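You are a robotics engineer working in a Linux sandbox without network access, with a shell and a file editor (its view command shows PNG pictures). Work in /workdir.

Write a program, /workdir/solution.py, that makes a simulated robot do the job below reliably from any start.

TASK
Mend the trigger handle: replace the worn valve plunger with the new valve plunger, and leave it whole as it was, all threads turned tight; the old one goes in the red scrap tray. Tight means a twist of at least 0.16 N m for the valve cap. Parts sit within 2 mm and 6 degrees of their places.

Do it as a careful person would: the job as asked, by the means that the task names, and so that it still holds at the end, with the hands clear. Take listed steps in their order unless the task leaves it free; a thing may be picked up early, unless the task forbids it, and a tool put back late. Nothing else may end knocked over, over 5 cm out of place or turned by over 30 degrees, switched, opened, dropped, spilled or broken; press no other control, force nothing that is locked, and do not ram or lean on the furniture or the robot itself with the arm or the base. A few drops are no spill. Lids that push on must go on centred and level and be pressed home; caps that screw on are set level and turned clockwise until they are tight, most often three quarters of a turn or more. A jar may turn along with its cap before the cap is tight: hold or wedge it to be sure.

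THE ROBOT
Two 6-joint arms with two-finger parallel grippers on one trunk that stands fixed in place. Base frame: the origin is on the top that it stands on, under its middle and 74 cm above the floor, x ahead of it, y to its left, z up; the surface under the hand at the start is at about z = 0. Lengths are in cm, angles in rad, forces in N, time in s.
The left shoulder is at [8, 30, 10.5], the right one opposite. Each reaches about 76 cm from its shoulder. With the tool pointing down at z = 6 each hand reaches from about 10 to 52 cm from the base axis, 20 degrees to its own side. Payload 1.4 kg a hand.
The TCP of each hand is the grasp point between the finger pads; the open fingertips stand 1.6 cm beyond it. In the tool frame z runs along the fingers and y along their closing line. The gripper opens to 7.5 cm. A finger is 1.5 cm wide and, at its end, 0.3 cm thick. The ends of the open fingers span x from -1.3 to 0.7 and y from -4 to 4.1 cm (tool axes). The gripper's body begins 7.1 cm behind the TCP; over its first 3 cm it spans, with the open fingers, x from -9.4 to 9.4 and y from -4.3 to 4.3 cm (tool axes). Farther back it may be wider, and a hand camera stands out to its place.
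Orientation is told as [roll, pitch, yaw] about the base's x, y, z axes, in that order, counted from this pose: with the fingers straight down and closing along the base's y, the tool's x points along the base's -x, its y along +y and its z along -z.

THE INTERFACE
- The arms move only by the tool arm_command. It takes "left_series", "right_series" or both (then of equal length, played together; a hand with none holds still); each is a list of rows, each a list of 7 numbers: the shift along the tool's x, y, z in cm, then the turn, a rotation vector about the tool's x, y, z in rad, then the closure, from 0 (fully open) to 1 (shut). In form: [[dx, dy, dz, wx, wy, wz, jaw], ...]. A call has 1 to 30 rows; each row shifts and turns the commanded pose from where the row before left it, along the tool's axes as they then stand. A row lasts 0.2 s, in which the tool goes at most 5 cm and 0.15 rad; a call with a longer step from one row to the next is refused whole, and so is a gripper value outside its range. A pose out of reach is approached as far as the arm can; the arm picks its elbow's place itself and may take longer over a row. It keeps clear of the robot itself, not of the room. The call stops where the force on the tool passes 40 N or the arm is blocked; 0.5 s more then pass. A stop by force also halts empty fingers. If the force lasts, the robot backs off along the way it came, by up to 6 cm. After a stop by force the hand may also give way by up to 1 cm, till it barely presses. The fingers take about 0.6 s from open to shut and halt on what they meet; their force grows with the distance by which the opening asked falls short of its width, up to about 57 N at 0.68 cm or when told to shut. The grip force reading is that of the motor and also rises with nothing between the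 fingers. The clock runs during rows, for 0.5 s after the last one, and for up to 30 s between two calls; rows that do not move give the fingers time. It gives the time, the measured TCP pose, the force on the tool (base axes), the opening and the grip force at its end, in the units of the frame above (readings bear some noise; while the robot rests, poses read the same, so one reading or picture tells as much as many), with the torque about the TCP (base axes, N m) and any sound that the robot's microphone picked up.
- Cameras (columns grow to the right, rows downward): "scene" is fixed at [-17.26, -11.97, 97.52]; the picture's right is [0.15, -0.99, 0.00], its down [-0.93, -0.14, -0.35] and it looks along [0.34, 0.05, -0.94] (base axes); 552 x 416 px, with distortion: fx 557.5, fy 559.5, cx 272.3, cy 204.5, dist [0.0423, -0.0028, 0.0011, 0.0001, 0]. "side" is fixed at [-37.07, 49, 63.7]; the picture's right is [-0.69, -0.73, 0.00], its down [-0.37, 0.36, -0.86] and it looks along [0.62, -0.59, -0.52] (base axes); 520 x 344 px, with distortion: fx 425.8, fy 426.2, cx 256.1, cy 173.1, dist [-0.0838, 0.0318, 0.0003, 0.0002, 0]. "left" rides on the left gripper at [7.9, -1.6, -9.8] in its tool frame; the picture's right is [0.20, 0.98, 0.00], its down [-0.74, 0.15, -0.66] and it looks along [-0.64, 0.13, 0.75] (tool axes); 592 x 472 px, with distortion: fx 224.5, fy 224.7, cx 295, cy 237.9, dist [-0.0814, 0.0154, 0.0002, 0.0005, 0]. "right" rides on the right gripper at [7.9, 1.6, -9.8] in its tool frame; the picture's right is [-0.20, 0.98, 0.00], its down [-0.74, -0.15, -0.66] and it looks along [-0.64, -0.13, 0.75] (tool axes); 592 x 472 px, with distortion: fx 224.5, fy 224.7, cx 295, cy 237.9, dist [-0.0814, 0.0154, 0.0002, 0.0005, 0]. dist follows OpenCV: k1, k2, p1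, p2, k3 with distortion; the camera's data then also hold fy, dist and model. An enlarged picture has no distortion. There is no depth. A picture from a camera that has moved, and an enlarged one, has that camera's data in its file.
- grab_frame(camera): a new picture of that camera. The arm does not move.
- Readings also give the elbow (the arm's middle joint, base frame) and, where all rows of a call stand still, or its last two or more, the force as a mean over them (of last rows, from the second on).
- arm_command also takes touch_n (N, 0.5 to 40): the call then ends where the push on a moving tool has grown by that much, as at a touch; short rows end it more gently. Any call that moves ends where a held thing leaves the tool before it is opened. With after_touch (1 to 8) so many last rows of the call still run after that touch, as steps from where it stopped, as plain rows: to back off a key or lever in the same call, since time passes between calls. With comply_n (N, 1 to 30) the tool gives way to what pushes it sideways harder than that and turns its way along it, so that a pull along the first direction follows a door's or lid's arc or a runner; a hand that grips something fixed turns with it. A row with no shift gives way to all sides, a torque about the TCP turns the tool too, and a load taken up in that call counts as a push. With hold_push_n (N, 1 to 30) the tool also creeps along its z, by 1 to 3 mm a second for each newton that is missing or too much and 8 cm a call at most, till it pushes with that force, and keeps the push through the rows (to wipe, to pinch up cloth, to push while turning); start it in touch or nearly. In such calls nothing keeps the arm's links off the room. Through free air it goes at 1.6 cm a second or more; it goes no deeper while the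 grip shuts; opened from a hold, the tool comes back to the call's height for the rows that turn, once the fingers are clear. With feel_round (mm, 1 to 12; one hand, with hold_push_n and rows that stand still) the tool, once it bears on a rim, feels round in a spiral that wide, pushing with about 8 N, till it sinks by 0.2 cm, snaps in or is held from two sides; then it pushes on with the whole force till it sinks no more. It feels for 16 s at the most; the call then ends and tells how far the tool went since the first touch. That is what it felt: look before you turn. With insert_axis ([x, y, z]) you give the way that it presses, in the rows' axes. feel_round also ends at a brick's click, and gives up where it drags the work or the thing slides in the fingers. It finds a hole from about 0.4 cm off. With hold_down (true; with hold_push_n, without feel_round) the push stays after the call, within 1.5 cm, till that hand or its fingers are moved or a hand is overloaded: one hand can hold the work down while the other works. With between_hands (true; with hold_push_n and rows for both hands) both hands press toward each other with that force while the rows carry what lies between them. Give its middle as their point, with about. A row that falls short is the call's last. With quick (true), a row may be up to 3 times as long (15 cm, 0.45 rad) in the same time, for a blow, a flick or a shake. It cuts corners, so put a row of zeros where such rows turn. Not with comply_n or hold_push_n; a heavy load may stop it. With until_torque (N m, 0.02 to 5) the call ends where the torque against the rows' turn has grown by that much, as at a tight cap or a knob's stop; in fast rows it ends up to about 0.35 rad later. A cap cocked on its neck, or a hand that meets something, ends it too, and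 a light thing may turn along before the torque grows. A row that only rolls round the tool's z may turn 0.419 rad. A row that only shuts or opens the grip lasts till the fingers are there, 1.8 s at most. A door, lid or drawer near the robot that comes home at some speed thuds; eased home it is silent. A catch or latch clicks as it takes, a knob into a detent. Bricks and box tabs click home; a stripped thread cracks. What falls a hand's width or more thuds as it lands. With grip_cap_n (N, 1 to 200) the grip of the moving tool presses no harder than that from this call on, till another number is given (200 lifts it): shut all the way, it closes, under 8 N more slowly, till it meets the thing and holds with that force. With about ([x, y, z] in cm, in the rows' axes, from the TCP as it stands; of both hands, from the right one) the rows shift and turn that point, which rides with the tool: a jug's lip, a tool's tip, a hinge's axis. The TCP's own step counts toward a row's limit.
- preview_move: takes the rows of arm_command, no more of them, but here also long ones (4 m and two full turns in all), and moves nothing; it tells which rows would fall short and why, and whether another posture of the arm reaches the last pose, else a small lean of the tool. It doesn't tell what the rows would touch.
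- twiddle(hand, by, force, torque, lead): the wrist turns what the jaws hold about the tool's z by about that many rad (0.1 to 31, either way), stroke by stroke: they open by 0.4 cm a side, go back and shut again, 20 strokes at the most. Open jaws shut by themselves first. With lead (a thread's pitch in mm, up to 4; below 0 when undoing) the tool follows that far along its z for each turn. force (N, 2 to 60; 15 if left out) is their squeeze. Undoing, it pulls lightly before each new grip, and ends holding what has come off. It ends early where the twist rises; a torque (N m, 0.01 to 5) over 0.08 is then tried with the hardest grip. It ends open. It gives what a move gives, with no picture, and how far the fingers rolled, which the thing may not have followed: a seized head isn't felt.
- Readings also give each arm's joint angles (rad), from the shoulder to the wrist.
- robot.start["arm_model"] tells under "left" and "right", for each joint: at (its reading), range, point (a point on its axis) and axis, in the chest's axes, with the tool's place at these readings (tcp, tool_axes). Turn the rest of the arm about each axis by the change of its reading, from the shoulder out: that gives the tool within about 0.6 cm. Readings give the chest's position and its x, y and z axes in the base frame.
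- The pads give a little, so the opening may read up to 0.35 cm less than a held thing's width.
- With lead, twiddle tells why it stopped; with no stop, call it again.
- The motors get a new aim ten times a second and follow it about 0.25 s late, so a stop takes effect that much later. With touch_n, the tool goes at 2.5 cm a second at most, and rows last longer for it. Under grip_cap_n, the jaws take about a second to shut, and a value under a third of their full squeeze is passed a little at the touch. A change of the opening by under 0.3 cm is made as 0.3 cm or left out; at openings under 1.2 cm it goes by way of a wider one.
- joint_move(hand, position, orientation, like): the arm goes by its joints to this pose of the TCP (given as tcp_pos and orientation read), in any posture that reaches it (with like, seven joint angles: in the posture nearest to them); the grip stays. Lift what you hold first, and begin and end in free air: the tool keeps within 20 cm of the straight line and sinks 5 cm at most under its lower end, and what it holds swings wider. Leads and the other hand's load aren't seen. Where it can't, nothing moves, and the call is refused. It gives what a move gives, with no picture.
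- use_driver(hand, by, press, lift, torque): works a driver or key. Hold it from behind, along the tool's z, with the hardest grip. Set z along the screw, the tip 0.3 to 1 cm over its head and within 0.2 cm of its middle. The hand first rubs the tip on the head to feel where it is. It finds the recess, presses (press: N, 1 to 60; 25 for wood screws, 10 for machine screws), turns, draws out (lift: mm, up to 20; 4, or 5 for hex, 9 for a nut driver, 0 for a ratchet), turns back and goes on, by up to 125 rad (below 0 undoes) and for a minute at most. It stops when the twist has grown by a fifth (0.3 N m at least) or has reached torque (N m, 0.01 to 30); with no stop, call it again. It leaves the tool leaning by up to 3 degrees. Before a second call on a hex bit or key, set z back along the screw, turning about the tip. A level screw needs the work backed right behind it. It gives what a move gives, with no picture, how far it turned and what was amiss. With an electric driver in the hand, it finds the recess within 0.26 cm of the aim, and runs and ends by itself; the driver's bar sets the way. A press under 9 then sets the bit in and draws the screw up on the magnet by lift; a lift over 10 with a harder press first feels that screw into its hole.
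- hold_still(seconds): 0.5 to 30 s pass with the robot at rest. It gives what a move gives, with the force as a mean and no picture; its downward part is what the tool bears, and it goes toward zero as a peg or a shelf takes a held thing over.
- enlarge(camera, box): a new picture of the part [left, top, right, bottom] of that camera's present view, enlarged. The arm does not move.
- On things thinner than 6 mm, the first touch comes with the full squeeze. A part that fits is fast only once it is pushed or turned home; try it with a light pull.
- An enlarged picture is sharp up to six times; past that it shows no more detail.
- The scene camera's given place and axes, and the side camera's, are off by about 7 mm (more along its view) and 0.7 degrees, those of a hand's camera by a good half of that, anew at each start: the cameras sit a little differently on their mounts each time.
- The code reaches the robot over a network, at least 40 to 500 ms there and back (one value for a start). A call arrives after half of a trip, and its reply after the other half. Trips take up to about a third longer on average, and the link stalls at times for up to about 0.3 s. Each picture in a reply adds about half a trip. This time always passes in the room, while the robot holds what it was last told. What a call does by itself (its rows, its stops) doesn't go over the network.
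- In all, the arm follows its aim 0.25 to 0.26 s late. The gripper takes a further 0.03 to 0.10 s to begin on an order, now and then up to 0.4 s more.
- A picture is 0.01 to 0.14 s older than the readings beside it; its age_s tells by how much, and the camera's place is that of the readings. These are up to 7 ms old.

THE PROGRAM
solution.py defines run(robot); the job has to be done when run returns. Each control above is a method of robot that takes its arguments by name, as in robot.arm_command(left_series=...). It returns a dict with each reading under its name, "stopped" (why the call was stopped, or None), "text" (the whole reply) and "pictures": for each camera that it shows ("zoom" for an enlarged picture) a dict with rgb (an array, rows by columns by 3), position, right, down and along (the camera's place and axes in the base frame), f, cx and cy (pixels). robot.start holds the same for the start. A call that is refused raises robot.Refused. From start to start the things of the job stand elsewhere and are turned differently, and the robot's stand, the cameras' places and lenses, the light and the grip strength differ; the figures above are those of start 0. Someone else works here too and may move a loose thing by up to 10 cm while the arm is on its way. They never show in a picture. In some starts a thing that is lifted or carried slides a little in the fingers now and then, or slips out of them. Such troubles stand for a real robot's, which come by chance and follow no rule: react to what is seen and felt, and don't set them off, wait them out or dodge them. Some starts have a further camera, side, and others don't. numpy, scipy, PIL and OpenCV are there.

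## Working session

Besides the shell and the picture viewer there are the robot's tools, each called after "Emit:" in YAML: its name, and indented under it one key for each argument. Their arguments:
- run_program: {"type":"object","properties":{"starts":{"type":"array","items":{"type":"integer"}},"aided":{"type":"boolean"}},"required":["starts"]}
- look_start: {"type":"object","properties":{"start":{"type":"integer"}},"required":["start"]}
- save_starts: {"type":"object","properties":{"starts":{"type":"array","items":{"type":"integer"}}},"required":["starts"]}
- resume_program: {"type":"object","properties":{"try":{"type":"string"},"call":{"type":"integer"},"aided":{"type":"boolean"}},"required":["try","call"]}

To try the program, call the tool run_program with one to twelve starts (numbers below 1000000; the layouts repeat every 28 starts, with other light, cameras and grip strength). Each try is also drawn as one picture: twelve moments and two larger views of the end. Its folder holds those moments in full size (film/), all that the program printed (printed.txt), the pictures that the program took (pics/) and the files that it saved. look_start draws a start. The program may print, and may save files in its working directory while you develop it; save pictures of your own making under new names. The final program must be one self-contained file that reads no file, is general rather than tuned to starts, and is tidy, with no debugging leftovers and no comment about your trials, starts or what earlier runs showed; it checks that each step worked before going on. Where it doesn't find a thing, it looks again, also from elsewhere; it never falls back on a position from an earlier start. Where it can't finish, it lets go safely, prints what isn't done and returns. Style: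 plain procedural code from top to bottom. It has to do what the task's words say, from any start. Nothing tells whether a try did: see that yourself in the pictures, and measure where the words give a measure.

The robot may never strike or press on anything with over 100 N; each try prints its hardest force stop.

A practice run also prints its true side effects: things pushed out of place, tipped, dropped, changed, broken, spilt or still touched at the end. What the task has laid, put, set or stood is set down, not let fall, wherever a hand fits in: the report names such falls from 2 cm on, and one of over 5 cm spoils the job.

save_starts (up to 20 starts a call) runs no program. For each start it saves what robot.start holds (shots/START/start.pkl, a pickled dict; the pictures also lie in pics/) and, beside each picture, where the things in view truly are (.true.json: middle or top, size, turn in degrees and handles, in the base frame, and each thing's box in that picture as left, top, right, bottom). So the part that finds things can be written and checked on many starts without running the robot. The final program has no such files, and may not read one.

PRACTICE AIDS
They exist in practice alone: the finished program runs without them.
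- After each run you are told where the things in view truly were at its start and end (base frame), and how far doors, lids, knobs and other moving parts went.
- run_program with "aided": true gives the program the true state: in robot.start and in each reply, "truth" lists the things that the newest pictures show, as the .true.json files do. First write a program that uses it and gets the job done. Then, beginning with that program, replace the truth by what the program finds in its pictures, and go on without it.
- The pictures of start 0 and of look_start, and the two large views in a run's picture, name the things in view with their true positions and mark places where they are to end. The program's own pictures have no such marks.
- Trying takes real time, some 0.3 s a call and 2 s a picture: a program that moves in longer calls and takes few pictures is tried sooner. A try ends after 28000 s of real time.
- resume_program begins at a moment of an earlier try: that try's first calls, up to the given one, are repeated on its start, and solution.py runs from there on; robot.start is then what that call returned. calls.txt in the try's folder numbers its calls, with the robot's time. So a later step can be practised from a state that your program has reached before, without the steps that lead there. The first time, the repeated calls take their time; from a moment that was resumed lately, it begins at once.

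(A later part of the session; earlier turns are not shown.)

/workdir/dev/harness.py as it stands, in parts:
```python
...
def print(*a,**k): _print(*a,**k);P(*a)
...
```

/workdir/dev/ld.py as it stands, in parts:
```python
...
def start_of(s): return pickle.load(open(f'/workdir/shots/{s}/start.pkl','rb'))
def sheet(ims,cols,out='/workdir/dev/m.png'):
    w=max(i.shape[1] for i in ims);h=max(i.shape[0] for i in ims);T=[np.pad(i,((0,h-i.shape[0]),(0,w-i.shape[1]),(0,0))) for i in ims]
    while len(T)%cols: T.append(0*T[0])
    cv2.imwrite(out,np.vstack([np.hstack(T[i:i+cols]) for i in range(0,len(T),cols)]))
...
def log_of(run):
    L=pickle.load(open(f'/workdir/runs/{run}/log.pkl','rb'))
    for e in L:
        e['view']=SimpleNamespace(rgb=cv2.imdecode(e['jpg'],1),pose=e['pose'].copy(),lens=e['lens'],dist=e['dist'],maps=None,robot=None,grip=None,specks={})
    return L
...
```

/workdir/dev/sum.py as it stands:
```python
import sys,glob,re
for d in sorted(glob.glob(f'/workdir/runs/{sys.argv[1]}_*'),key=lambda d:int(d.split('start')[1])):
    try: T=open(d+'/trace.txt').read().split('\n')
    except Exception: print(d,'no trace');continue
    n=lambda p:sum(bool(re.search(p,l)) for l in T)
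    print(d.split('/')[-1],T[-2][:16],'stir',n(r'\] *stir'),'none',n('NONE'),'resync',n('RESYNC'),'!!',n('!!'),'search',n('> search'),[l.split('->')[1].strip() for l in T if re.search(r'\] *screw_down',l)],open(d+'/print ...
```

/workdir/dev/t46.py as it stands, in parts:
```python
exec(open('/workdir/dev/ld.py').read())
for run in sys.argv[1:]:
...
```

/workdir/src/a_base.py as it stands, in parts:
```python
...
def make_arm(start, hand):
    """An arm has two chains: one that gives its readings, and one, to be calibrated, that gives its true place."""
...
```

Emit:
run_program:
  starts: [1,2,3,4,5,6,7,8,9,10,11,13]
  aided: true

```text
start 1: the program ran to its end; ended at 559 s after 296 calls; force stops 0; side effects: none; picture: runs/018_start1/film.png
truly, at the start (base frame, cm): new valve plunger middle [12.5, -49.5, 2.3], turned 132.0 degrees; valve cap middle [14.5, -20.0, 7.6], turned -90.0 degrees; red scrap tray top [22.0, 1.4, 0.4], turned -54.0 degrees; leaflet middle [47.9, -20.7, 13.3], turned -90.0 degrees; red scrap tray middle [22.0, 1.4, 1.5], turned -54.0 degrees; spares board middle [12.0, -44.7, 0.8], turned -68.0 degrees
truly, at the end (base frame, cm): new valve plunger middle [14.5, -20.0, 6.3], turned -117.0 degrees; valve spring middle [14.5, -20.1, 7.5], turned -73.0 degrees; valve cap middle [14.5, -20.0, 7.6], turned -18.0 degrees; worn valve plunger middle [22.3, 1.3, 2.7], turned -78.0 degrees; red scrap tray top [22.0, 1.4, 0.4], turned -54.0 degrees; red scrap tray middle [22.0, 1.4, 1.5], turned -54.0 degrees; spares board middle [12.0, -44.7, 0.8], turned -68.0 degrees; leaflet middle [47.9, -20.7, 13.3], turned -90.0 degrees

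start 2: the program ran to its end; ended at 591 s after 296 calls; force stops 0; side effects: none; picture: runs/018_start2/film.png
truly, at the start (base frame, cm): new valve plunger middle [15.2, 3.3, 2.3], turned -116.0 degrees; valve cap middle [14.5, 20.0, 7.6], turned -90.0 degrees; red scrap tray top [16.5, 47.9, 0.4], turned -104.0 degrees; plain trigger housing middle [46.9, -30.9, 2.3], turned -91.0 degrees; red scrap tray middle [16.5, 47.9, 1.5], turned -104.0 degrees; returns bench stock tray middle [50.0, -31.0, 2.3], turned -89.0 degrees; plain trigger housing middle [53.1, -30.8, 2.3], turned -86.0 degrees; leaflet middle [36.4, 27.1, 13.3], turned -85.0 degrees; spares board middle [12.0, -3.5, 0.8], turned -90.0 degrees
truly, at the end (base frame, cm): new valve plunger middle [14.5, 20.0, 6.3], turned -82.0 degrees; valve spring middle [14.4, 20.0, 7.5], turned -94.0 degrees; valve cap middle [14.5, 20.0, 7.6], turned -18.0 degrees; worn valve plunger middle [15.8, 48.1, 2.7], turned 8.0 degrees; red scrap tray top [16.5, 47.9, 0.4], turned -104.0 degrees; plain trigger housing middle [46.9, -30.9, 2.3], turned -91.0 degrees; returns bench stock tray middle [50.0, -31.0, 2.3], turned -89.0 degrees; plain trigger housing middle [53.1, -30.8, 2.3], turned -86.0 degrees; leaflet middle [36.4, 27.1, 13.3], turned -85.0 degrees; spares board middle [12.0, -3.5, 0.8], turned -90.0 degrees; red scrap tray middle [16.5, 47.9, 1.5], turned -104.0 degrees

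start 3: the program ran to its end; ended at 528 s after 287 calls; force stops 0; side effects: none; picture: runs/018_start3/film.png
truly, at the start (base frame, cm): new valve plunger middle [21.2, 13.1, 2.3], turned 76.0 degrees; valve cap middle [14.5, 20.0, 7.6], turned -90.0 degrees; red scrap tray top [13.1, 49.6, 0.4], turned -93.0 degrees; plain trigger housing middle [46.9, -30.9, 2.3], turned -91.0 degrees; leaflet middle [39.3, 29.5, 13.3], turned -97.0 degrees; returns bench stock tray middle [50.0, -31.0, 2.3], turned -89.0 degrees; plain trigger housing middle [53.1, -30.8, 2.3], turned -86.0 degrees; red scrap tray middle [13.1, 49.6, 1.5], turned -93.0 degrees; spares board middle [12.0, -3.5, 0.8], turned -90.0 degrees
truly, at the end (base frame, cm): new valve plunger middle [14.5, 20.0, 6.3], turned 97.0 degrees; valve spring middle [14.5, 20.1, 7.5], turned -64.0 degrees; valve cap middle [14.5, 20.0, 7.6], turned -54.0 degrees; worn valve plunger middle [13.4, 49.4, 2.7], turned 19.0 degrees; red scrap tray top [13.1, 49.6, 0.4], turned -93.0 degrees; plain trigger housing middle [46.9, -30.9, 2.3], turned -91.0 degrees; returns bench stock tray middle [50.0, -31.0, 2.3], turned -89.0 degrees; plain trigger housing middle [53.1, -30.8, 2.3], turned -86.0 degrees; leaflet middle [39.3, 29.5, 13.3], turned -97.0 degrees; spares board middle [12.0, -3.5, 0.8], turned -90.0 degrees; red scrap tray middle [13.1, 49.6, 1.5], turned -93.0 degrees

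start 4: the program ran to its end; ended at 555 s after 270 calls; force stops 0; side effects: none; picture: runs/018_start4/film.png
truly, at the start (base frame, cm): new valve plunger middle [22.1, -27.9, 2.3], turned 24.0 degrees; valve cap middle [14.5, -20.0, 7.6], turned -90.0 degrees; red scrap tray top [16.4, 9.9, 0.4], turned -121.0 degrees; leaflet middle [41.2, -26.1, 13.3], turned -75.0 degrees; spares board middle [12.0, -43.5, 0.8], turned -90.0 degrees; red scrap tray middle [16.4, 9.9, 1.5], turned -121.0 degrees
truly, at the end (base frame, cm): new valve plunger middle [14.5, -20.0, 6.3], turned 91.0 degrees; valve spring middle [14.4, -20.0, 7.5], turned 16.0 degrees; valve cap middle [14.5, -20.0, 7.6], turned -82.0 degrees; worn valve plunger middle [16.6, 10.5, 2.7], turned -110.0 degrees; red scrap tray top [16.4, 9.9, 0.4], turned -121.0 degrees; leaflet middle [41.2, -26.1, 13.3], turned -75.0 degrees; spares board middle [12.0, -43.5, 0.8], turned -90.0 degrees; red scrap tray middle [16.4, 9.9, 1.5], turned -121.0 degrees

start 5: the program ran to its end; ended at 537 s after 290 calls; force stops 0; side effects: none; picture: runs/018_start5/film.png
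truly, at the start (base frame, cm): new valve plunger middle [6.5, 3.6, 2.3], turned 17.0 degrees; valve cap middle [14.5, 20.0, 7.6], turned -90.0 degrees; red scrap tray top [9.2, 50.2, 0.4], turned -125.0 degrees; plain trigger housing middle [46.9, -30.9, 2.3], turned -91.0 degrees; leaflet middle [39.4, 33.0, 13.3], turned -75.0 degrees; returns bench stock tray middle [50.0, -31.0, 2.3], turned -89.0 degrees; plain trigger housing middle [53.1, -30.8, 2.3], turned -86.0 degrees; spares board middle [12.0, -3.5, 0.8], turned -90.0 degrees; red scrap tray middle [9.2, 50.2, 1.5], turned -125.0 degrees
truly, at the end (base frame, cm): new valve plunger middle [14.5, 20.0, 6.3], turned -166.0 degrees; valve spring middle [14.5, 20.0, 7.5], turned -175.0 degrees; valve cap middle [14.5, 20.0, 7.6], turned 18.0 degrees; worn valve plunger middle [9.0, 50.7, 2.7], turned 30.0 degrees; red scrap tray top [9.2, 50.2, 0.4], turned -125.0 degrees; plain trigger housing middle [46.9, -30.9, 2.3], turned -91.0 degrees; returns bench stock tray middle [50.0, -31.0, 2.3], turned -89.0 degrees; plain trigger housing middle [53.1, -30.8, 2.3], turned -86.0 degrees; spares board middle [12.0, -3.5, 0.8], turned -90.0 degrees; leaflet middle [39.4, 33.0, 13.3], turned -75.0 degrees; red scrap tray middle [9.2, 50.2, 1.5], turned -125.0 degrees

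start 6: the program ran to its end; ended at 0 s after 0 calls; force stops 0; side effects: none; picture: runs/018_start6/film.png
truly, at the start (base frame, cm): new valve plunger middle [15.1, -6.6, 2.3], turned 76.0 degrees; valve cap middle [14.5, 10.0, 7.6], turned -90.0 degrees; red scrap tray top [19.7, 36.3, 0.4], turned -85.0 degrees; plain trigger housing middle [46.9, -40.9, 2.3], turned -91.0 degrees; returns bench stock tray middle [50.0, -41.0, 2.3], turned -89.0 degrees; plain trigger housing middle [53.1, -40.8, 2.3], turned -86.0 degrees; red scrap tray middle [19.7, 36.3, 1.5], turned -85.0 degrees; leaflet middle [39.0, 4.3, 13.3], turned -83.0 degrees; spares board middle [12.0, -13.5, 0.8], turned -90.0 degrees
truly, at the end (base frame, cm): new valve plunger middle [15.1, -6.6, 2.3], turned 76.0 degrees; valve cap middle [14.5, 10.0, 7.6], turned -90.0 degrees; red scrap tray top [19.7, 36.3, 0.4], turned -85.0 degrees; plain trigger housing middle [46.9, -40.9, 2.3], turned -91.0 degrees; returns bench stock tray middle [50.0, -41.0, 2.3], turned -89.0 degrees; plain trigger housing middle [53.1, -40.8, 2.3], turned -86.0 degrees; red scrap tray middle [19.7, 36.3, 1.5], turned -85.0 degrees; leaflet middle [39.0, 4.3, 13.3], turned -83.0 degrees; spares board middle [12.0, -13.5, 0.8], turned -90.0 degrees
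Not done: the arm found no free way

start 7: the program ran to its end; ended at 568 s after 301 calls; force stops 4, the hardest at 45 N; side effects: none; picture: runs/018_start7/film.png
truly, at the start (base frame, cm): new valve plunger middle [16.8, 0.3, 2.3], turned 95.0 degrees; valve cap middle [39.2, -24.4, 7.6], turned 135.0 degrees; red scrap tray top [58.3, -47.6, 0.4], turned 108.0 degrees; leaflet middle [25.2, -53.6, 13.3], turned 140.0 degrees; red scrap tray middle [58.3, -47.6, 1.5], turned 108.0 degrees; spares board middle [24.4, -6.0, 0.8], turned 135.0 degrees
truly, at the end (base frame, cm): new valve plunger middle [39.2, -24.4, 6.3], turned 40.0 degrees; valve spring middle [39.2, -24.4, 7.5], turned 44.0 degrees; valve cap middle [39.2, -24.4, 7.6], turned -180.0 degrees; worn valve plunger middle [57.8, -47.6, 1.1], turned -29.0 degrees; red scrap tray top [58.2, -43.2, 0.4], turned 114.0 degrees; spares board middle [24.4, -6.0, 0.8], turned 135.0 degrees; red scrap tray middle [58.2, -43.2, 1.5], turned 114.0 degrees; leaflet middle [25.2, -53.6, 13.3], turned 140.0 degrees

start 8: the program ran to its end; ended at 510 s after 292 calls; force stops 0; side effects: none; picture: runs/018_start8/film.png
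truly, at the start (base frame, cm): new valve plunger middle [25.8, 12.8, 2.3], turned -11.0 degrees; valve cap middle [14.5, 20.0, 7.6], turned -90.0 degrees; red scrap tray top [12.7, 47.8, 0.4], turned -60.0 degrees; plain trigger housing middle [46.9, -30.9, 2.3], turned -91.0 degrees; leaflet middle [41.6, 22.4, 13.3], turned -92.0 degrees; returns bench stock tray middle [50.0, -31.0, 2.3], turned -89.0 degrees; plain trigger housing middle [53.1, -30.8, 2.3], turned -86.0 degrees; red scrap tray middle [12.7, 47.8, 1.5], turned -60.0 degrees; spares board middle [12.0, -3.5, 0.8], turned -90.0 degrees
truly, at the end (base frame, cm): new valve plunger middle [14.5, 20.1, 6.3], turned 17.0 degrees; valve spring middle [14.5, 20.0, 7.5], turned -31.0 degrees; valve cap middle [14.5, 20.0, 7.6], turned -56.0 degrees; worn valve plunger middle [13.0, 46.0, 2.7], turned 17.0 degrees; red scrap tray top [12.7, 47.8, 0.4], turned -60.0 degrees; plain trigger housing middle [46.9, -30.9, 2.3], turned -91.0 degrees; returns bench stock tray middle [50.0, -31.0, 2.3], turned -89.0 degrees; plain trigger housing middle [53.1, -30.8, 2.3], turned -86.0 degrees; leaflet middle [41.6, 22.4, 13.3], turned -92.0 degrees; spares board middle [12.0, -3.5, 0.8], turned -90.0 degrees; red scrap tray middle [12.7, 47.8, 1.5], turned -60.0 degrees

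start 9: the program ran to its end; ended at 627 s after 289 calls; force stops 0; side effects: none; picture: runs/018_start9/film.png
truly, at the start (base frame, cm): new valve plunger middle [6.0, -12.6, 2.3], turned 30.0 degrees; valve cap middle [14.5, -20.0, 7.6], turned -90.0 degrees; red scrap tray top [22.6, 8.2, 0.4], turned -120.0 degrees; spares board middle [12.0, -43.5, 0.8], turned -90.0 degrees; leaflet middle [35.3, -28.4, 13.3], turned -71.0 degrees; red scrap tray middle [22.6, 8.2, 1.5], turned -120.0 degrees; plain trigger housing middle [46.9, -70.9, 2.3], turned -91.0 degrees; returns bench stock tray middle [50.0, -71.0, 2.3], turned -89.0 degrees; plain trigger housing middle [53.1, -70.8, 2.3], turned -86.0 degrees
truly, at the end (base frame, cm): new valve plunger middle [14.5, -20.0, 6.3], turned 36.0 degrees; valve spring middle [14.4, -20.0, 7.5], turned 160.0 degrees; valve cap middle [14.5, -20.0, 7.6], turned -52.0 degrees; worn valve plunger middle [22.6, 6.9, 2.7], turned -61.0 degrees; red scrap tray top [22.6, 8.2, 0.4], turned -120.0 degrees; leaflet middle [35.3, -28.4, 13.3], turned -71.0 degrees; spares board middle [12.0, -43.5, 0.8], turned -90.0 degrees; red scrap tray middle [22.6, 8.2, 1.5], turned -120.0 degrees

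start 10: the program ran to its end; ended at 258 s after 87 calls; force stops 0; side effects: th cap is still touched; picture: runs/018_start10/film.png
truly, at the start (base frame, cm): new valve plunger middle [9.9, -55.8, 2.3], turned 176.0 degrees; valve cap middle [14.5, -20.0, 7.6], turned -90.0 degrees; red scrap tray top [20.5, 12.1, 0.4], turned -97.0 degrees; leaflet middle [47.8, -26.3, 13.3], turned -89.0 degrees; spares board middle [12.0, -43.5, 0.8], turned -90.0 degrees; red scrap tray middle [20.5, 12.1, 1.5], turned -97.0 degrees
truly, at the end (base frame, cm): new valve plunger middle [9.9, -55.8, 2.3], turned 176.0 degrees; valve spring middle [14.5, -20.0, 7.5], turned -90.0 degrees; valve cap middle [26.1, -47.7, 5.0], turned 136.0 degrees; worn valve plunger middle [14.5, -20.0, 6.3], turned -90.0 degrees; red scrap tray top [20.5, 12.1, 0.4], turned -97.0 degrees; spares board middle [12.0, -43.5, 0.8], turned -90.0 degrees; red scrap tray middle [20.5, 12.1, 1.5], turned -97.0 degrees; leaflet middle [47.8, -26.3, 13.3], turned -89.0 degrees; plain trigger housing middle [46.9, -70.9, 2.3], turned -91.0 degrees; returns bench stock tray middle [50.0, -71.0, 2.3], turned -89.0 degrees; plain trigger housing middle [53.1, -70.8, 2.3], turned -86.0 degrees
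Not done: there is no bare place for the cap

start 11: the program ran to its end; ended at 531 s after 278 calls; force stops 0; side effects: none; picture: runs/018_start11/film.png
truly, at the start (base frame, cm): new valve plunger middle [21.5, 17.9, 2.3], turned 180.0 degrees; valve cap middle [14.5, 20.0, 7.6], turned -90.0 degrees; red scrap tray top [10.8, 52.5, 0.4], turned -92.0 degrees; leaflet middle [40.4, 21.4, 13.3], turned -81.0 degrees; plain trigger housing middle [46.9, -30.9, 2.3], turned -91.0 degrees; returns bench stock tray middle [50.0, -31.0, 2.3], turned -89.0 degrees; plain trigger housing middle [53.1, -30.8, 2.3], turned -86.0 degrees; spares board middle [12.0, -3.5, 0.8], turned -90.0 degrees; red scrap tray middle [10.8, 52.5, 1.5], turned -92.0 degrees
truly, at the end (base frame, cm): new valve plunger middle [14.5, 20.0, 6.3], turned 178.0 degrees; valve spring middle [14.5, 20.0, 7.5], turned -117.0 degrees; valve cap middle [14.5, 20.0, 7.6], turned -6.0 degrees; worn valve plunger middle [10.7, 52.2, 2.7], turned 26.0 degrees; red scrap tray top [10.8, 52.5, 0.4], turned -92.0 degrees; plain trigger housing middle [46.9, -30.9, 2.3], turned -91.0 degrees; returns bench stock tray middle [50.0, -31.0, 2.3], turned -89.0 degrees; plain trigger housing middle [53.1, -30.8, 2.3], turned -86.0 degrees; leaflet middle [40.4, 21.4, 13.3], turned -81.0 degrees; spares board middle [12.0, -3.5, 0.8], turned -90.0 degrees; red scrap tray middle [10.8, 52.5, 1.5], turned -92.0 degrees

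start 13: the program ran to its end; ended at 577 s after 305 calls; force stops 0; side effects: none; picture: runs/018_start13/film.png
truly, at the start (base frame, cm): new valve plunger middle [45.1, -22.8, 2.3], turned -139.0 degrees; valve cap middle [39.2, -24.4, 7.6], turned 135.0 degrees; red scrap tray top [60.5, -31.2, 0.4], turned 98.0 degrees; red scrap tray middle [60.5, -31.2, 1.5], turned 98.0 degrees; leaflet middle [24.3, -55.1, 13.3], turned 140.0 degrees; spares board middle [24.4, -6.0, 0.8], turned 135.0 degrees
truly, at the end (base frame, cm): new valve plunger middle [39.2, -24.4, 6.3], turned -141.0 degrees; valve spring middle [39.2, -24.4, 7.5], turned 142.0 degrees; valve cap middle [39.2, -24.4, 7.6], turned 161.0 degrees; worn valve plunger middle [60.3, -32.3, 1.1], turned 74.0 degrees; red scrap tray top [60.5, -31.2, 0.4], turned 98.0 degrees; red scrap tray middle [60.5, -31.2, 1.5], turned 98.0 degrees; spares board middle [24.4, -6.0, 0.8], turned 135.0 degrees; leaflet middle [24.3, -55.1, 13.3], turned 140.0 degrees
```

```bash
cd /workdir; python dev/sum.py 018; grep -n -A22 "> scrap" runs/018_start7/trace.txt | cut -c1-260; grep -n '!!' runs/018_start7/trace.txt | cut -c1-300
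```

```text
018_start1 [559s c296] END stir 0 none 2 resync 2 !! 0 search 1 ['19.00'] 
018_start2 [591s c296] END stir 0 none 0 resync 0 !! 0 search 1 ['19.00'] 
018_start3 [528s c287] END stir 0 none 0 resync 0 !! 0 search 1 ['19.00'] 
018_start4 [554s c270] END stir 0 none 0 resync 0 !! 0 search 1 ['19.00'] 
018_start5 [537s c290] END stir 0 none 0 resync 0 !! 0 search 1 ['19.00'] 
018_start6 [0s c0]  END stir 0 none 0 resync 0 !! 0 search 0 [] Not done: the arm found no free way
018_start7 [568s c301] END stir 1 none 0 resync 1 !! 0 search 1 ['19.00'] 
018_start8 [510s c292] END stir 0 none 0 resync 0 !! 0 search 1 ['19.00'] 
018_start9 [627s c289] END stir 0 none 4 resync 0 !! 0 search 1 ['19.00'] 
018_start10 [257s c87] END stir 0 none 0 resync 0 !! 0 search 1 [] Not done: there is no bare place for the cap
018_start11 [531s c278] END stir 0 none 0 resync 0 !! 0 search 1 ['19.00'] 
018_start13 [577s c305] END stir 0 none 1 resync 1 !! 0 search 1 ['19.00'] 
69:[242s c110] > scrap worn plunger
70-[251s c112]   RESYNC
71-[251s c112]  travel  -> None tcp [ 58.12 -47.62  10.97] tilt[17.6 -7.6] slack [0 0 0 0 0 0] gap 0.76 foot [ 59.63 -48.3    6.38] tilt[-17.5   6.9]
72-[256s c118]  lower 1.20 -1.50 0.40 -> 0.93 tcp [ 58.3  -47.62   6.15] tilt[13.8 -5.9] slack [0 0 0 0 0 0] gap 0.76 foot [ 59.48 -48.15   1.44] tilt[-13.6   5.2]
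73-[260s c121] scrap worn plunger -> None 
74-[260s c121] > take_from_bench new plunger
75-[271s c124]  travel  -> None tcp [17.14  1.01 10.12] tilt[ 0.  -0.2] slack [  0 -30  17 -15 -14 -13] gap 3.16
76-[271s c125]   fit new plunger share 0.93 n 156 at [17.19  0.87  0.29] tilt[ 0.5 -0.6] d [-0.01 -0.05  0.16] TRUE [16.8, 0.3, 2.3] tilt 0 z [0.0, 4.5]
77-[271s c125]  sight new plunger -> True 
78-[274s c127]   fit new plunger share 0.95 n 160 at [17.29  0.81  0.25] tilt[ 0.6 -0.3] d [ 0.1  -0.06 -0.04] TRUE [16.8, 0.3, 2.3] tilt 0 z [0.0, 4.5]
79-[274s c127]  sight new plunger -> True 
80-[278s c130]  settle 0.08 -> 0.04 tcp [17.32  0.82  5.11] tilt[ 0.2 -0. ] slack [ -8 -16 -17  13 -16  -5] gap 3.16
81-[284s c133]   fit new plunger share 0.98 n 126 at [17.34  0.72  5.41] tilt[0.1 0.7] d [-0.01 -0.04  0.1 ] TRUE [16.9, 0.4, 7.3] tilt 1 z [5.1, 9.6]
82-[284s c133]  close_on new plunger 5.30 -> True tcp [17.37  0.88 10.21] tilt[ 0.  -0.5] slack [ -3 -39 -14  10 -13 -11] gap 0.76 foot [17.34  0.72  5.41] tilt[0.1 0.7]
83-[284s c133] take_from_bench new plunger -> None 
84-[284s c133] > insert new plunger
85-[288s c134]  travel  -> None tcp [ 39.39 -24.57  13.45] tilt[ 1.7 -0.8] slack [ -4  -8  -8   5  -3 -14] gap 0.76 foot [ 39.43 -24.67   8.64] tilt[-1.5  0.7]
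86-[288s c135]  fit new plunger share 0.95 n 123 at [ 39.43 -24.67   8.63] tilt[-1.5  0.7] d [ 0.    0.   -0.01] TRUE [39.2, -24.8, 10.9] tilt 3 z [8.6, 13.2]
87-[296s c142]  settle 0.05 -> 0.08 tcp [ 39.33 -24.33  12.28] tilt[ 0.2 -0.4] slack [-10   1  25  -8   8   0] gap 0.76 foot [ 39.24 -24.4    7.46] tilt[0.1 0.3]
88-[301s c146]  lower 3.45 -0.40 -> 2.91 tcp [ 39.11 -24.28  11.72] tilt[-0.  -0.2] slack [ -1   1  43 -41 -22  -1] gap 0.76 foot [ 39.   -24.34   6.91] tilt[0.3 0.2]
89-[305s c148]   lower 2.46 2.21 -> 2.79 tcp [ 39.11 -24.29  11.6 ] tilt[ 0.1 -0.2] slack [ -8  32  37 -34 -21 -15] gap 0.76 foot [ 39.02 -24.34   6.79] tilt[0.1 0.1]
90-[310s c150]   lower 2.46 2.21 -> 2.78 tcp [ 39.14 -24.23  11.59] tilt[0.5 0.1] slack [ -9  36  31 -27 -10 -16] gap 0.76 foot [ 39.08 -24.26   6.78] tilt[-0.2 -0.1]
91-[310s c150]  stir 2.91 -> 2.78 tcp [ 39.14 -24.23  11.59] tilt[0.5 0.1] slack [ -9  36  31 -27 -10 -16] gap 0.76 foot [ 39.08 -24.26   6.78] tilt[-0.2 -0.1]
```

```bash
cd /workdir && grep -A40 "> park" runs/018_start10/trace.txt | cut -c1-200; cat runs/018_start6/trace.txt | cut -c1-300
```

```text
[184s c65] > park cap
[194s c66]  travel  -> None tcp [ 26.01 -40.01   8.21] tilt[ 1.1 -0.7] slack [ -5  11 -20  -9   9  14] gap 2.86 foot [ 26.04 -40.03   5.38] tilt[-0.2  0.5]
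[194s c67]  crowded [ 26. -40.   0.] -> True 
[196s c68]  travel  -> None tcp [ 23.89 -43.85   8.09] tilt[ 0.7 -0.2] slack [ -5  13 -23  11 -13 -14] gap 2.86 foot [ 23.9  -43.84   5.26] tilt[ 0.1 -0.1]
[196s c69]  crowded [ 24. -44.   0.] -> True 
[200s c70]  travel  -> None tcp [ 21.89 -19.87   8.14] tilt[0.1 0.4] slack [ 17 -10  14  10   3  27] gap 2.86 foot [ 21.88 -19.82   5.31] tilt[ 0.6 -0.9]
[200s c71]  crowded [ 22. -20.   0.] -> True 
[207s c72]  travel  -> None tcp [28.08 -7.74  8.3 ] tilt[-0.3  1.4] slack [ 12  14 -15  -9  -9 -18] gap 2.86 foot [28.06 -7.7   5.47] tilt[-0.2 -0.6]
[207s c73]  crowded [28. -8.  0.] -> True 
[209s c74]  travel  -> None tcp [23.86 -3.98  8.18] tilt[-0.5  0.8] slack [  5  20 -22  13  17 -12] gap 2.86 foot [23.84 -3.97  5.35] tilt[-0.  -0.2]
[209s c75]  crowded [24. -4.  0.] -> True 
[220s c77]  travel  -> None tcp [ 28.01 -43.9    7.93] tilt[-0.8 -0.8] slack [ -5 -18  13 -10  11  16] gap 2.86 foot [ 27.99 -43.92   5.1 ] tilt[ 0.5 -0.1]
[220s c78]  crowded [ 28. -44.   0.] -> True 
[237s c81]  travel  -> None tcp [-4.07 -9.96  8.02] tilt[-0.7 -0.9] slack [  7  12  16 -11  -9 -16] gap 2.86 foot [ -4.08 -10.01   5.19] tilt[0.  0.4]
[237s c82]  crowded [ -4. -10.   0.] -> True 
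[252s c84]  travel  -> None tcp [ -0.28 -51.94   7.99] tilt[-0.5 -0.4] slack [  3   8 -21 -10   6  18] gap 2.86 foot [ -0.29 -51.93   5.17] tilt[ 0.5 -0.5]
[252s c85]  crowded [  0. -52.   0.] -> True 
[257s c86]  travel  -> None tcp [ 25.85 -47.88   7.97] tilt[-0.2 -0.5] slack [11 11  7 -7 -9 25] gap 2.86 foot [ 25.87 -47.89   5.14] tilt[-0.1 -0.3]
[257s c87]  crowded [ 26. -48.   0.] -> True 
[257s c87] Not done: there is no bare place for the cap
[257s c87] END
[0s c0]  {'leaflet': array([39.4 ,  5.2 , -1.43]), 'handle': array([14.6 , 10.7 , -1.59]), 'tray': array([19.7 , 37.8 , -1.41])}
[0s c0]  Not done: the arm found no free way
[0s c0]  END
```

```bash
cd /workdir && cat > dev/show.py <<'E'
exec(open('/workdir/dev/ld.py').read())
L=log_of(sys.argv[1]);calls=[int(x) for x in sys.argv[3:]];ims=[]
for e in L:
    if e['call'] in calls:
        im=e['view'].rgb[:,:,::-1].copy();cv2.putText(im,f"{e['call']} {e['tag'][-24:]}",(5,18),0,.55,(0,0,255),2);ims.append(im)
sheet(ims,int(sys.argv[2]))
E
python dev/show.py 018_start10 3 67 69 71 73 75 82; cp dev/m.png dev/m1.png; sed -n 91,125p runs/018_start7/trace.txt | cut -c1-220; python - <<'E'
exec(open('/workdir/dev/ld.py').read())
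M=pickle.load(open('runs/018_start7/moves.pkl','rb'))
for m in M:
    if 108<=m['call']<=121: print(m['call'],m['tag'],m['tool'][:3,3],m['F'],(m['slack']*1e3).round(),m['q'])
for e in log_of('018_start7'):
    if 'red scrap tray' in e['truth']: print(e['call'],e['truth']['red scrap tray']['centre'],end='; ')
E
grep -n "stop" runs/018_start7/calls.txt | head
```

```text
[310s c150]  stir 2.91 -> 2.78 tcp [ 39.14 -24.23  11.59] tilt[0.5 0.1] slack [ -9  36  31 -27 -10 -16] gap 0.76 foot [ 39.08 -24.26   6.78] tilt[-0.2 -0.1]
[312s c152]  travel  -> None tcp [ 39.34 -24.19  12.71] tilt[ 0.2 -0. ] slack [ -8  27 -13  10 -17 -10] gap 0.76 foot [ 39.26 -24.23   7.89] tilt[ 0.1 -0. ]
[312s c153]  fit new plunger share 0.95 n 122 at [ 39.25 -24.23   7.91] tilt[ 0. -0.] d [-0.   -0.    0.02] TRUE [39.1, -24.3, 10.3] tilt 1 z [8.0, 12.6]
[315s c155]  settle 0.05 -> 0.02 tcp [ 39.36 -24.25  12.26] tilt[ 0.4 -0.1] slack [ -3 -25  23 -19  -8  -5] gap 0.76 foot [ 39.29 -24.29   7.46] tilt[-0.2 -0. ]
[330s c168]  lower 3.45 -0.40 -> -0.17 tcp [ 39.49 -24.14   8.62] tilt[ 0.5 -0.1] slack [ -2  25  34 -24 -11  -3] gap 0.76 foot [ 39.43 -24.19   3.83] tilt[-0.3 -0. ]
[335s c171] insert new plunger -> None 
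[335s c171] > take_from_bench spring
[339s c173]  travel  -> None tcp [ 21.75 -16.02   8.28] tilt[0.3 0. ] slack [  0 -15  21 -24 -24 -15] gap 3.64
[339s c174]   fit spring share 0.70 n 57 at [ 21.95 -15.99   0.18] tilt[-0.2 -0.7] d [-0.06  0.02  0.24] TRUE [21.8, -16.4, 1.3] tilt 0 z [0.0, 2.6]
[339s c174]  sight spring -> True 
[343s c176]   fit spring share 0.60 n 95 at [ 22.   -15.9    0.09] tilt[-0.9 -1.4] d [ 0.05  0.09 -0.09] TRUE [21.8, -16.4, 1.3] tilt 0 z [0.0, 2.6]
[343s c176]  sight spring -> True 
[346s c177]  settle 0.08 -> 0.08 tcp [ 21.93 -15.94   3.  ] tilt[ 0.1 -0.1] slack [ -7  14  23 -23 -22   8] gap 3.64
[353s c180]   fit spring share 0.67 n 109 at [ 21.97 -15.95   5.18] tilt[-1.2 -0.7] d [ 0.03  0.03 -0.03] TRUE [21.7, -16.4, 6.4] tilt 1 z [5.0, 7.7]
[353s c180]  close_on spring 5.30 -> True tcp [ 21.87 -16.07   7.97] tilt[-0.  -0.4] slack [ -3 -15 -22  19 -22   2] gap 1.24 foot [ 21.97 -15.95   5.18] tilt[-1.2 -0.7]
[353s c180] take_from_bench spring -> None 
[353s c180] > insert spring
[357s c181]  travel  -> None tcp [ 39.27 -24.56  12.53] tilt[-0.7 -0.1] slack [ -1  26 -15  15 -22  12] gap 1.24 foot [ 39.39 -24.51   9.74] tilt[-0.9 -0.1]
[357s c182]  fit spring share 0.70 n 105 at [ 39.39 -24.52   9.75] tilt[-1.2  0. ] d [-0.   -0.01  0.01] TRUE [39.2, -24.7, 11.1] tilt 1 z [9.8, 12.4]
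[362s c184]  settle 0.05 -> 0.01 tcp [ 39.21 -24.34  11.58] tilt[-1.9 -0.2] slack [  1  27 -13  11 -16   3] gap 1.24 foot [ 39.27 -24.31   8.8 ] tilt[0.1 0.2]
[373s c194]  lower 2.60 -0.40 -> -0.08 tcp [ 39.29 -24.21   8.9 ] tilt[-1.5  0. ] slack [ -2  30  31 -24 -16  -2] gap 1.24 foot [ 39.37 -24.16   6.12] tilt[-0.3 -0.1]
[377s c197] insert spring -> None 
[377s c197] > take_from_bench cap
[382s c199]  travel  -> None tcp [38.42 -9.72  8.38] tilt[0.1 0.4] slack [ -1  27 -15 -16 -12  13] gap 5.36
[382s c200]   fit cap share 0.82 n 143 at [38.25 -9.98  0.34] tilt[ 0.5 -0.5] d [-0.1  -0.1   0.19] TRUE [38.1, -10.2, 1.6] tilt 0 z [0.0, 3.2]
[382s c200]  sight cap -> True 
[385s c202]   fit cap share 0.89 n 154 at [38.31 -9.99  0.19] tilt[ 0.7 -0.3] d [ 0.06 -0.01 -0.15] TRUE [38.1, -10.2, 1.6] tilt 0 z [0.0, 3.2]
[385s c202]  sight cap -> True 
[394s c209]  settle 0.08 -> 0.22 tcp [38.45 -9.88  3.22] tilt[0.4 0. ] slack [ -6   1  -6   2 -20  -2] gap 5.36
[400s c212]   fit cap share 0.90 n 145 at [ 38.26 -10.05   5.28] tilt[1.2 0.2] d [-0.    0.05  0.09] TRUE [38.1, -10.2, 6.5] tilt 1 z [4.8, 8.1]
[400s c212]  close_on cap 5.30 -> True tcp [38.46 -9.95  8.24] tilt[ 0.  -0.2] slack [  1 -28 -12  11 -21  -4] gap 2.9 foot [ 38.26 -10.05   5.28] tilt[1.2 0.2]
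[400s c212] take_from_bench cap -> None 
[400s c212] > insert cap
[404s c213]  travel  -> None tcp [ 39.42 -24.46  13.02] tilt[ 2.1 -1.1] slack [ -9  -9  24 -26  -4 -21] gap 2.9 foot [ 39.31 -24.56  10.06] tilt[-0.9  0.8]
[404s c214]  fit cap share 0.94 n 153 at [ 39.31 -24.56  10.06] tilt[-0.9  0.9] d [-0. -0.  0.] TRUE [39.2, -24.7, 11.4] tilt 2 z [9.7, 13.1]
108 take_from_valve/close_on [ 39.3  -24.28   8.86] [-0.4  0.  -0.3] [-1.  0.  7. -0.  1. -4.] [ 0.19  0.32  1.58  1.13  1.55 -0.14]
109 take_from_valve/close_on [ 39.27 -24.31  12.78] [-6.2 -2.2 -3.7] [  6.   1. -17.  12.   3.  -1.] [ 0.19  0.31  1.43  1.28  1.55 -0.14]
111 scrap/travel [ 58.18 -47.77  11.73] [-13.    6.9  -9.4] [ -4.  23. -31. 136.   3.  16.] [-0.42  0.93  0.49  1.23  1.56  0.96]
112 scrap/travel [ 58.12 -47.62  10.97] [ 3.7 -1.2  0.2] [ -4.   6. -27. 127.   7.  13.] [-0.42  0.95  0.49  1.24  1.55  0.97]
116 scrap [ 58.26 -47.61   6.62] [13.7 -7.2  2.7] [0. 0. 0. 0. 0. 0.] [-0.42  1.02  0.53  1.21  1.55  0.96]
117 scrap/lower [ 58.36 -47.64   6.21] [ 1.9 -0.5 -0.4] [0. 0. 0. 0. 0. 0.] [-0.42  1.04  0.51  1.22  1.55  0.97]
118 scrap/lower [ 58.3  -47.62   6.15] [ 6.4 -3.   3.8] [0. 0. 0. 0. 0. 0.] [-0.42  1.02  0.53  1.2   1.55  0.96]
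119 scrap [ 58.48 -47.6    5.6 ] [ 5.1 -2.4  0.3] [  2. -15.   3.   4.  -0.  -1.] [-0.42  1.04  0.53  1.2   1.55  0.96]
120 scrap [ 58.3  -47.51   5.13] [-4.1  0.7 -2.7] [  1.  -5. -34.  22.  -1.  -2.] [-0.42  1.03  0.57  1.18  1.55  0.96]
121 scrap [ 58.69 -47.67   4.43] [-3.3  2.  -1. ] [0. 0. 0. 0. 0. 0.] [-0.42  1.06  0.53  1.18  1.55  0.96]
2 [58.3, -47.6, 1.5]; 4 [58.3, -47.6, 1.5]; 6 [58.3, -47.6, 1.5]; 8 [58.3, -47.6, 1.5]; 10 [58.3, -47.6, 1.5]; 12 [58.3, -47.6, 1.5]; 14 [58.3, -47.6, 1.5]; 16 [58.3, -47.6, 1.5]; 18 [58.3, -47.6, 1.5]; 67 [58.3, -47.6, 1.5]; 69 [58.3, -47.6, 1.5]; 70 [58.3, -47.6, 1.5]; 88 [58.3, -47.6, 1.5]; 110 [58.3, -47.6, 1.5]; 113 [58.3, -47.6, 1.5]; 114 [58.3, -47.6, 1.5]; 115 [58.3, -47.6, 1.5]; 135 [58.2, -43.2, 1.5]; 153 [58.2, -43.2, 1.5]; 182 [58.2, -43.2, 1.5]; 200 [58.2, -43.2, 1.5]; 202 [58.2, -43.2, 1.5]; 212 [58.2, -43.2, 1.5]; 214 [58.2, -43.2, 1.5]; 
```

View /workdir/dev/m1.png

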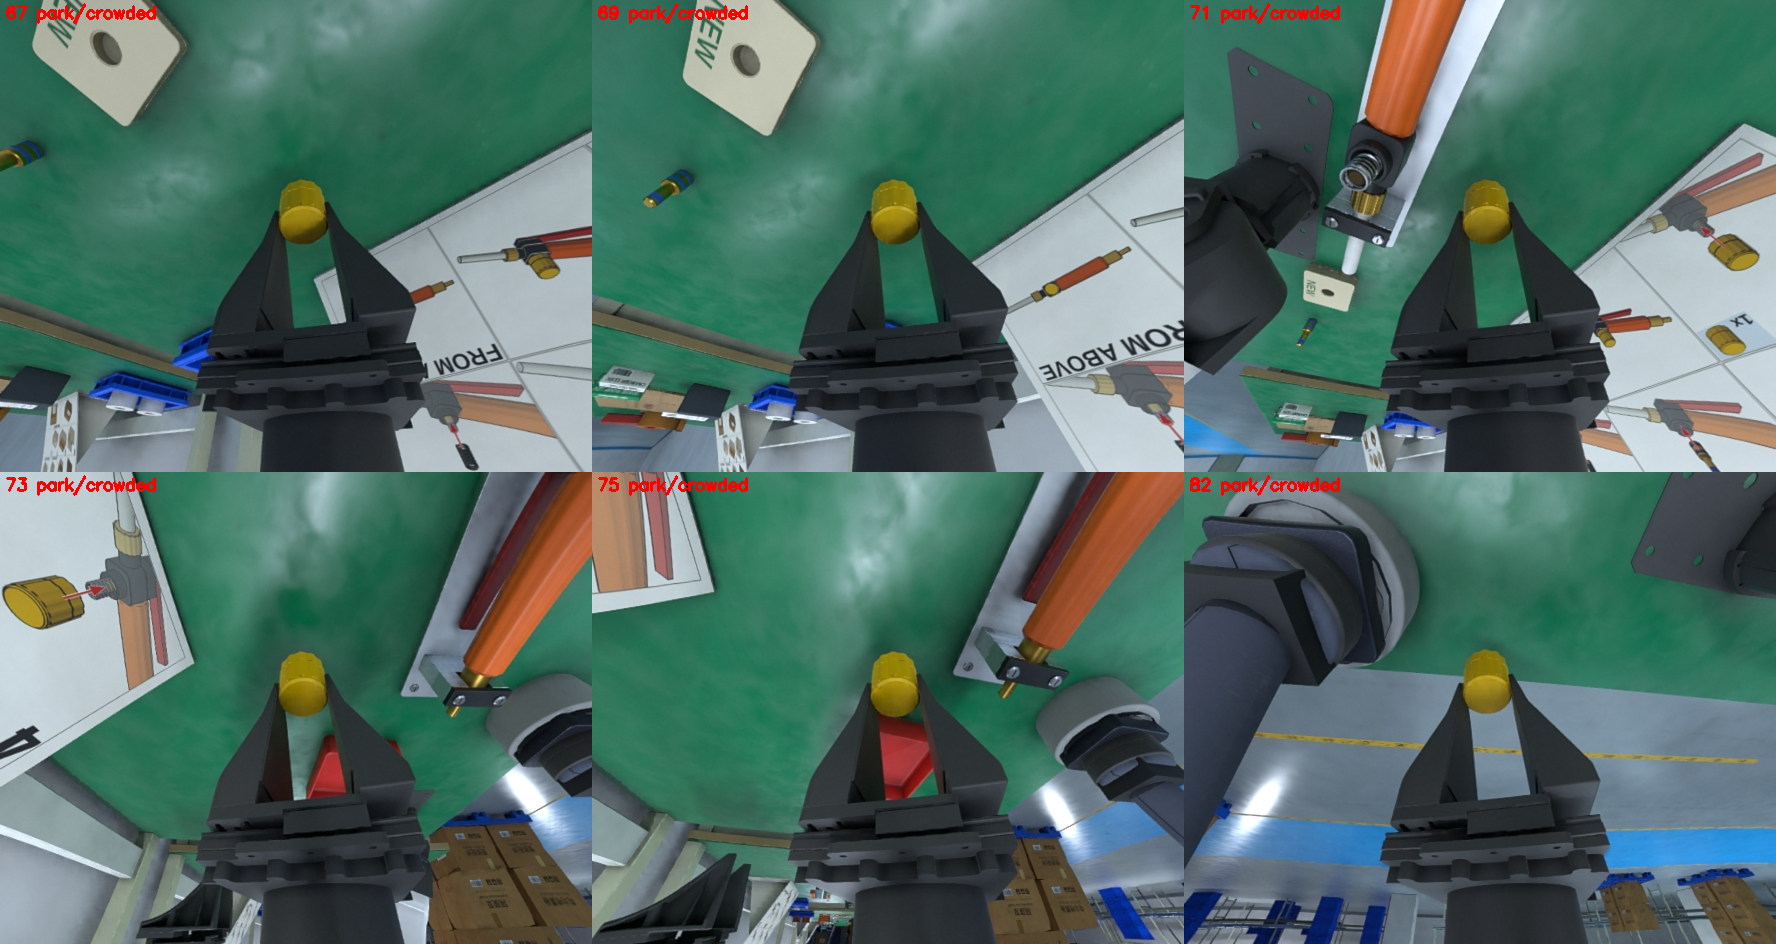

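```bash
cd /workdir && python dev/show.py 018_start7 3 113 114 115; sed -n 108,124p runs/018_start7/calls.txt | cut -c1-250; python - <<'E'
exec(open('/workdir/dev/ld.py').read())
st=start_of(7);a=make_arm(st,'right');print(a.limits.T)
for r in('018_start13','018_start7'):
  M=pickle.load(open(f'runs/{r}/moves.pkl','rb'))
  for m in M:
    if m['tag'].startswith('scrap') or (r=='018_start7' and 121<m['call']<125): print(m['call'],m['tag'],m['tool'][:3,3],m['F'],m['T'],(m['slack']*1e3).round(),m['q'])
E
ls runs/018_start7/film
```

```text
108 238.6 s arm_command
109 241.5 s arm_command
110 241.7 s enlarge
111 249.8 s arm_command
112 250.7 s joint_move
113 251.0 s grab_frame
114 251.3 s grab_frame
115 251.7 s grab_frame
116 253.5 s arm_command
117 255.0 s arm_command
118 256.4 s arm_command
119 257.6 s arm_command
120 258.9 s arm_command
121 260.5 s arm_command
122 261.8 s arm_command
123 268.6 s arm_command
124 270.8 s arm_command
[[-2.58 -1.54  0.03 -1.54  0.03 -2.06]
 [ 3.02  2.06  3.05  1.54  3.11  2.06]]
117 scrap/travel [ 61.41 -32.67  11.13] [-11.2   1.3  -3. ] [-0.08  0.02  0.04] [ -4.  -3.  36. -39. -13.  17.] [-0.13  1.01  0.42  1.27  1.55  1.03]
121 scrap [ 61.06 -32.69   6.18] [-7.9  1.  -0.8] [ 0.03 -0.05  0.03] [  5.  46. -70.  37.  12.   4.] [-0.13  1.12  0.39  1.3   1.56  1.03]
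122 scrap/lower [ 61.74 -32.66   7.42] [-6.7  1.1 -0.3] [ 0.04  0.05 -0.09] [ -0. -55. 133. -95.   1. -13.] [-0.13  1.14  0.31  1.32  1.56  1.02]
123 scrap [ 61.55 -32.56   6.1 ] [-6.   1.1 -3.7] [ 0.01 -0.12 -0.03] [  0.   5. -60.  26.   1.   1.] [-0.13  1.13  0.37  1.29  1.56  1.02]
124 scrap [ 61.52 -32.55   6.25] [ 7.7 -0.8 -1. ] [0.   0.08 0.01] [ -0.  -4. -37.  11.   1.   1.] [-0.13  1.14  0.34  1.3   1.56  1.02]
125 scrap [ 61.1  -32.42   8.56] [ 6.4 -0.9 -1.3] [-0.08  0.   -0.07] [   6.   15. -106.   62.  -11.    1.] [-0.13  1.09  0.35  1.33  1.55  1.03]
126 scrap [ 61.28 -32.49   9.63] [-5.2  1.3  0.4] [-0.01 -0.06 -0.02] [  6.  15. -65.  47. -13.   1.] [-0.13  1.09  0.31  1.34  1.56  1.03]
111 scrap/travel [ 58.18 -47.77  11.73] [-13.    6.9  -9.4] [-0.35 -0.76  0.11] [ -4.  23. -31. 136.   3.  16.] [-0.42  0.93  0.49  1.23  1.56  0.96]
112 scrap/travel [ 58.12 -47.62  10.97] [ 3.7 -1.2  0.2] [ 0.03 -0.03  0.01] [ -4.   6. -27. 127.   7.  13.] [-0.42  0.95  0.49  1.24  1.55  0.97]
116 scrap [ 58.26 -47.61   6.62] [13.7 -7.2  2.7] [ 0.08  0.06 -0.03] [0. 0. 0. 0. 0. 0.] [-0.42  1.02  0.53  1.21  1.55  0.96]
117 scrap/lower [ 58.36 -47.64   6.21] [ 1.9 -0.5 -0.4] [0.1  0.07 0.02] [0. 0. 0. 0. 0. 0.] [-0.42  1.04  0.51  1.22  1.55  0.97]
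118 scrap/lower [ 58.3  -47.62   6.15] [ 6.4 -3.   3.8] [0.1  0.16 0.05] [0. 0. 0. 0. 0. 0.] [-0.42  1.02  0.53  1.2   1.55  0.96]
119 scrap [ 58.48 -47.6    5.6 ] [ 5.1 -2.4  0.3] [ 0.05 -0.04  0.03] [  2. -15.   3.   4.  -0.  -1.] [-0.42  1.04  0.53  1.2   1.55  0.96]
120 scrap [ 58.3  -47.51   5.13] [-4.1  0.7 -2.7] [-0.02 -0.04 -0.01] [  1.  -5. -34.  22.  -1.  -2.] [-0.42  1.03  0.57  1.18  1.55  0.96]
121 scrap [ 58.69 -47.67   4.43] [-3.3  2.  -1. ] [-0.01  0.2   0.01] [0. 0. 0. 0. 0. 0.] [-0.42  1.06  0.53  1.18  1.55  0.96]
122 take_from_bench [ 58.12 -47.43   3.22] [-1.1  0.9 -3.6] [ 0.04  0.07 -0.06] [  1. -23.   1. -21.   1.  -1.] [-0.42  1.08  0.52  1.2   1.55  0.96]
123 take_from_bench/travel [26.81  1.13  9.71] [5.5 8.8 2.5] [-0.13  0.   -0.04] [ 283. -156.  182.  -20.  -17. -177.] [1.02 0.47 1.33 1.19 1.54 0.19]
124 take_from_bench/travel [17.14  1.01 10.12] [3.3 8.3 2.7] [-0.07  0.03 -0.07] [  0. -30.  17. -15. -14. -13.] [1.3  0.34 1.49 1.19 1.54 0.03]
00_0s.png
01_29s.png
02_66s.png
03_95s.png
04_130s.png
05_167s.png
06_199s.png
07_250s.png
08_299s.png
09_372s.png
10_459s.png
11_568s.png
```

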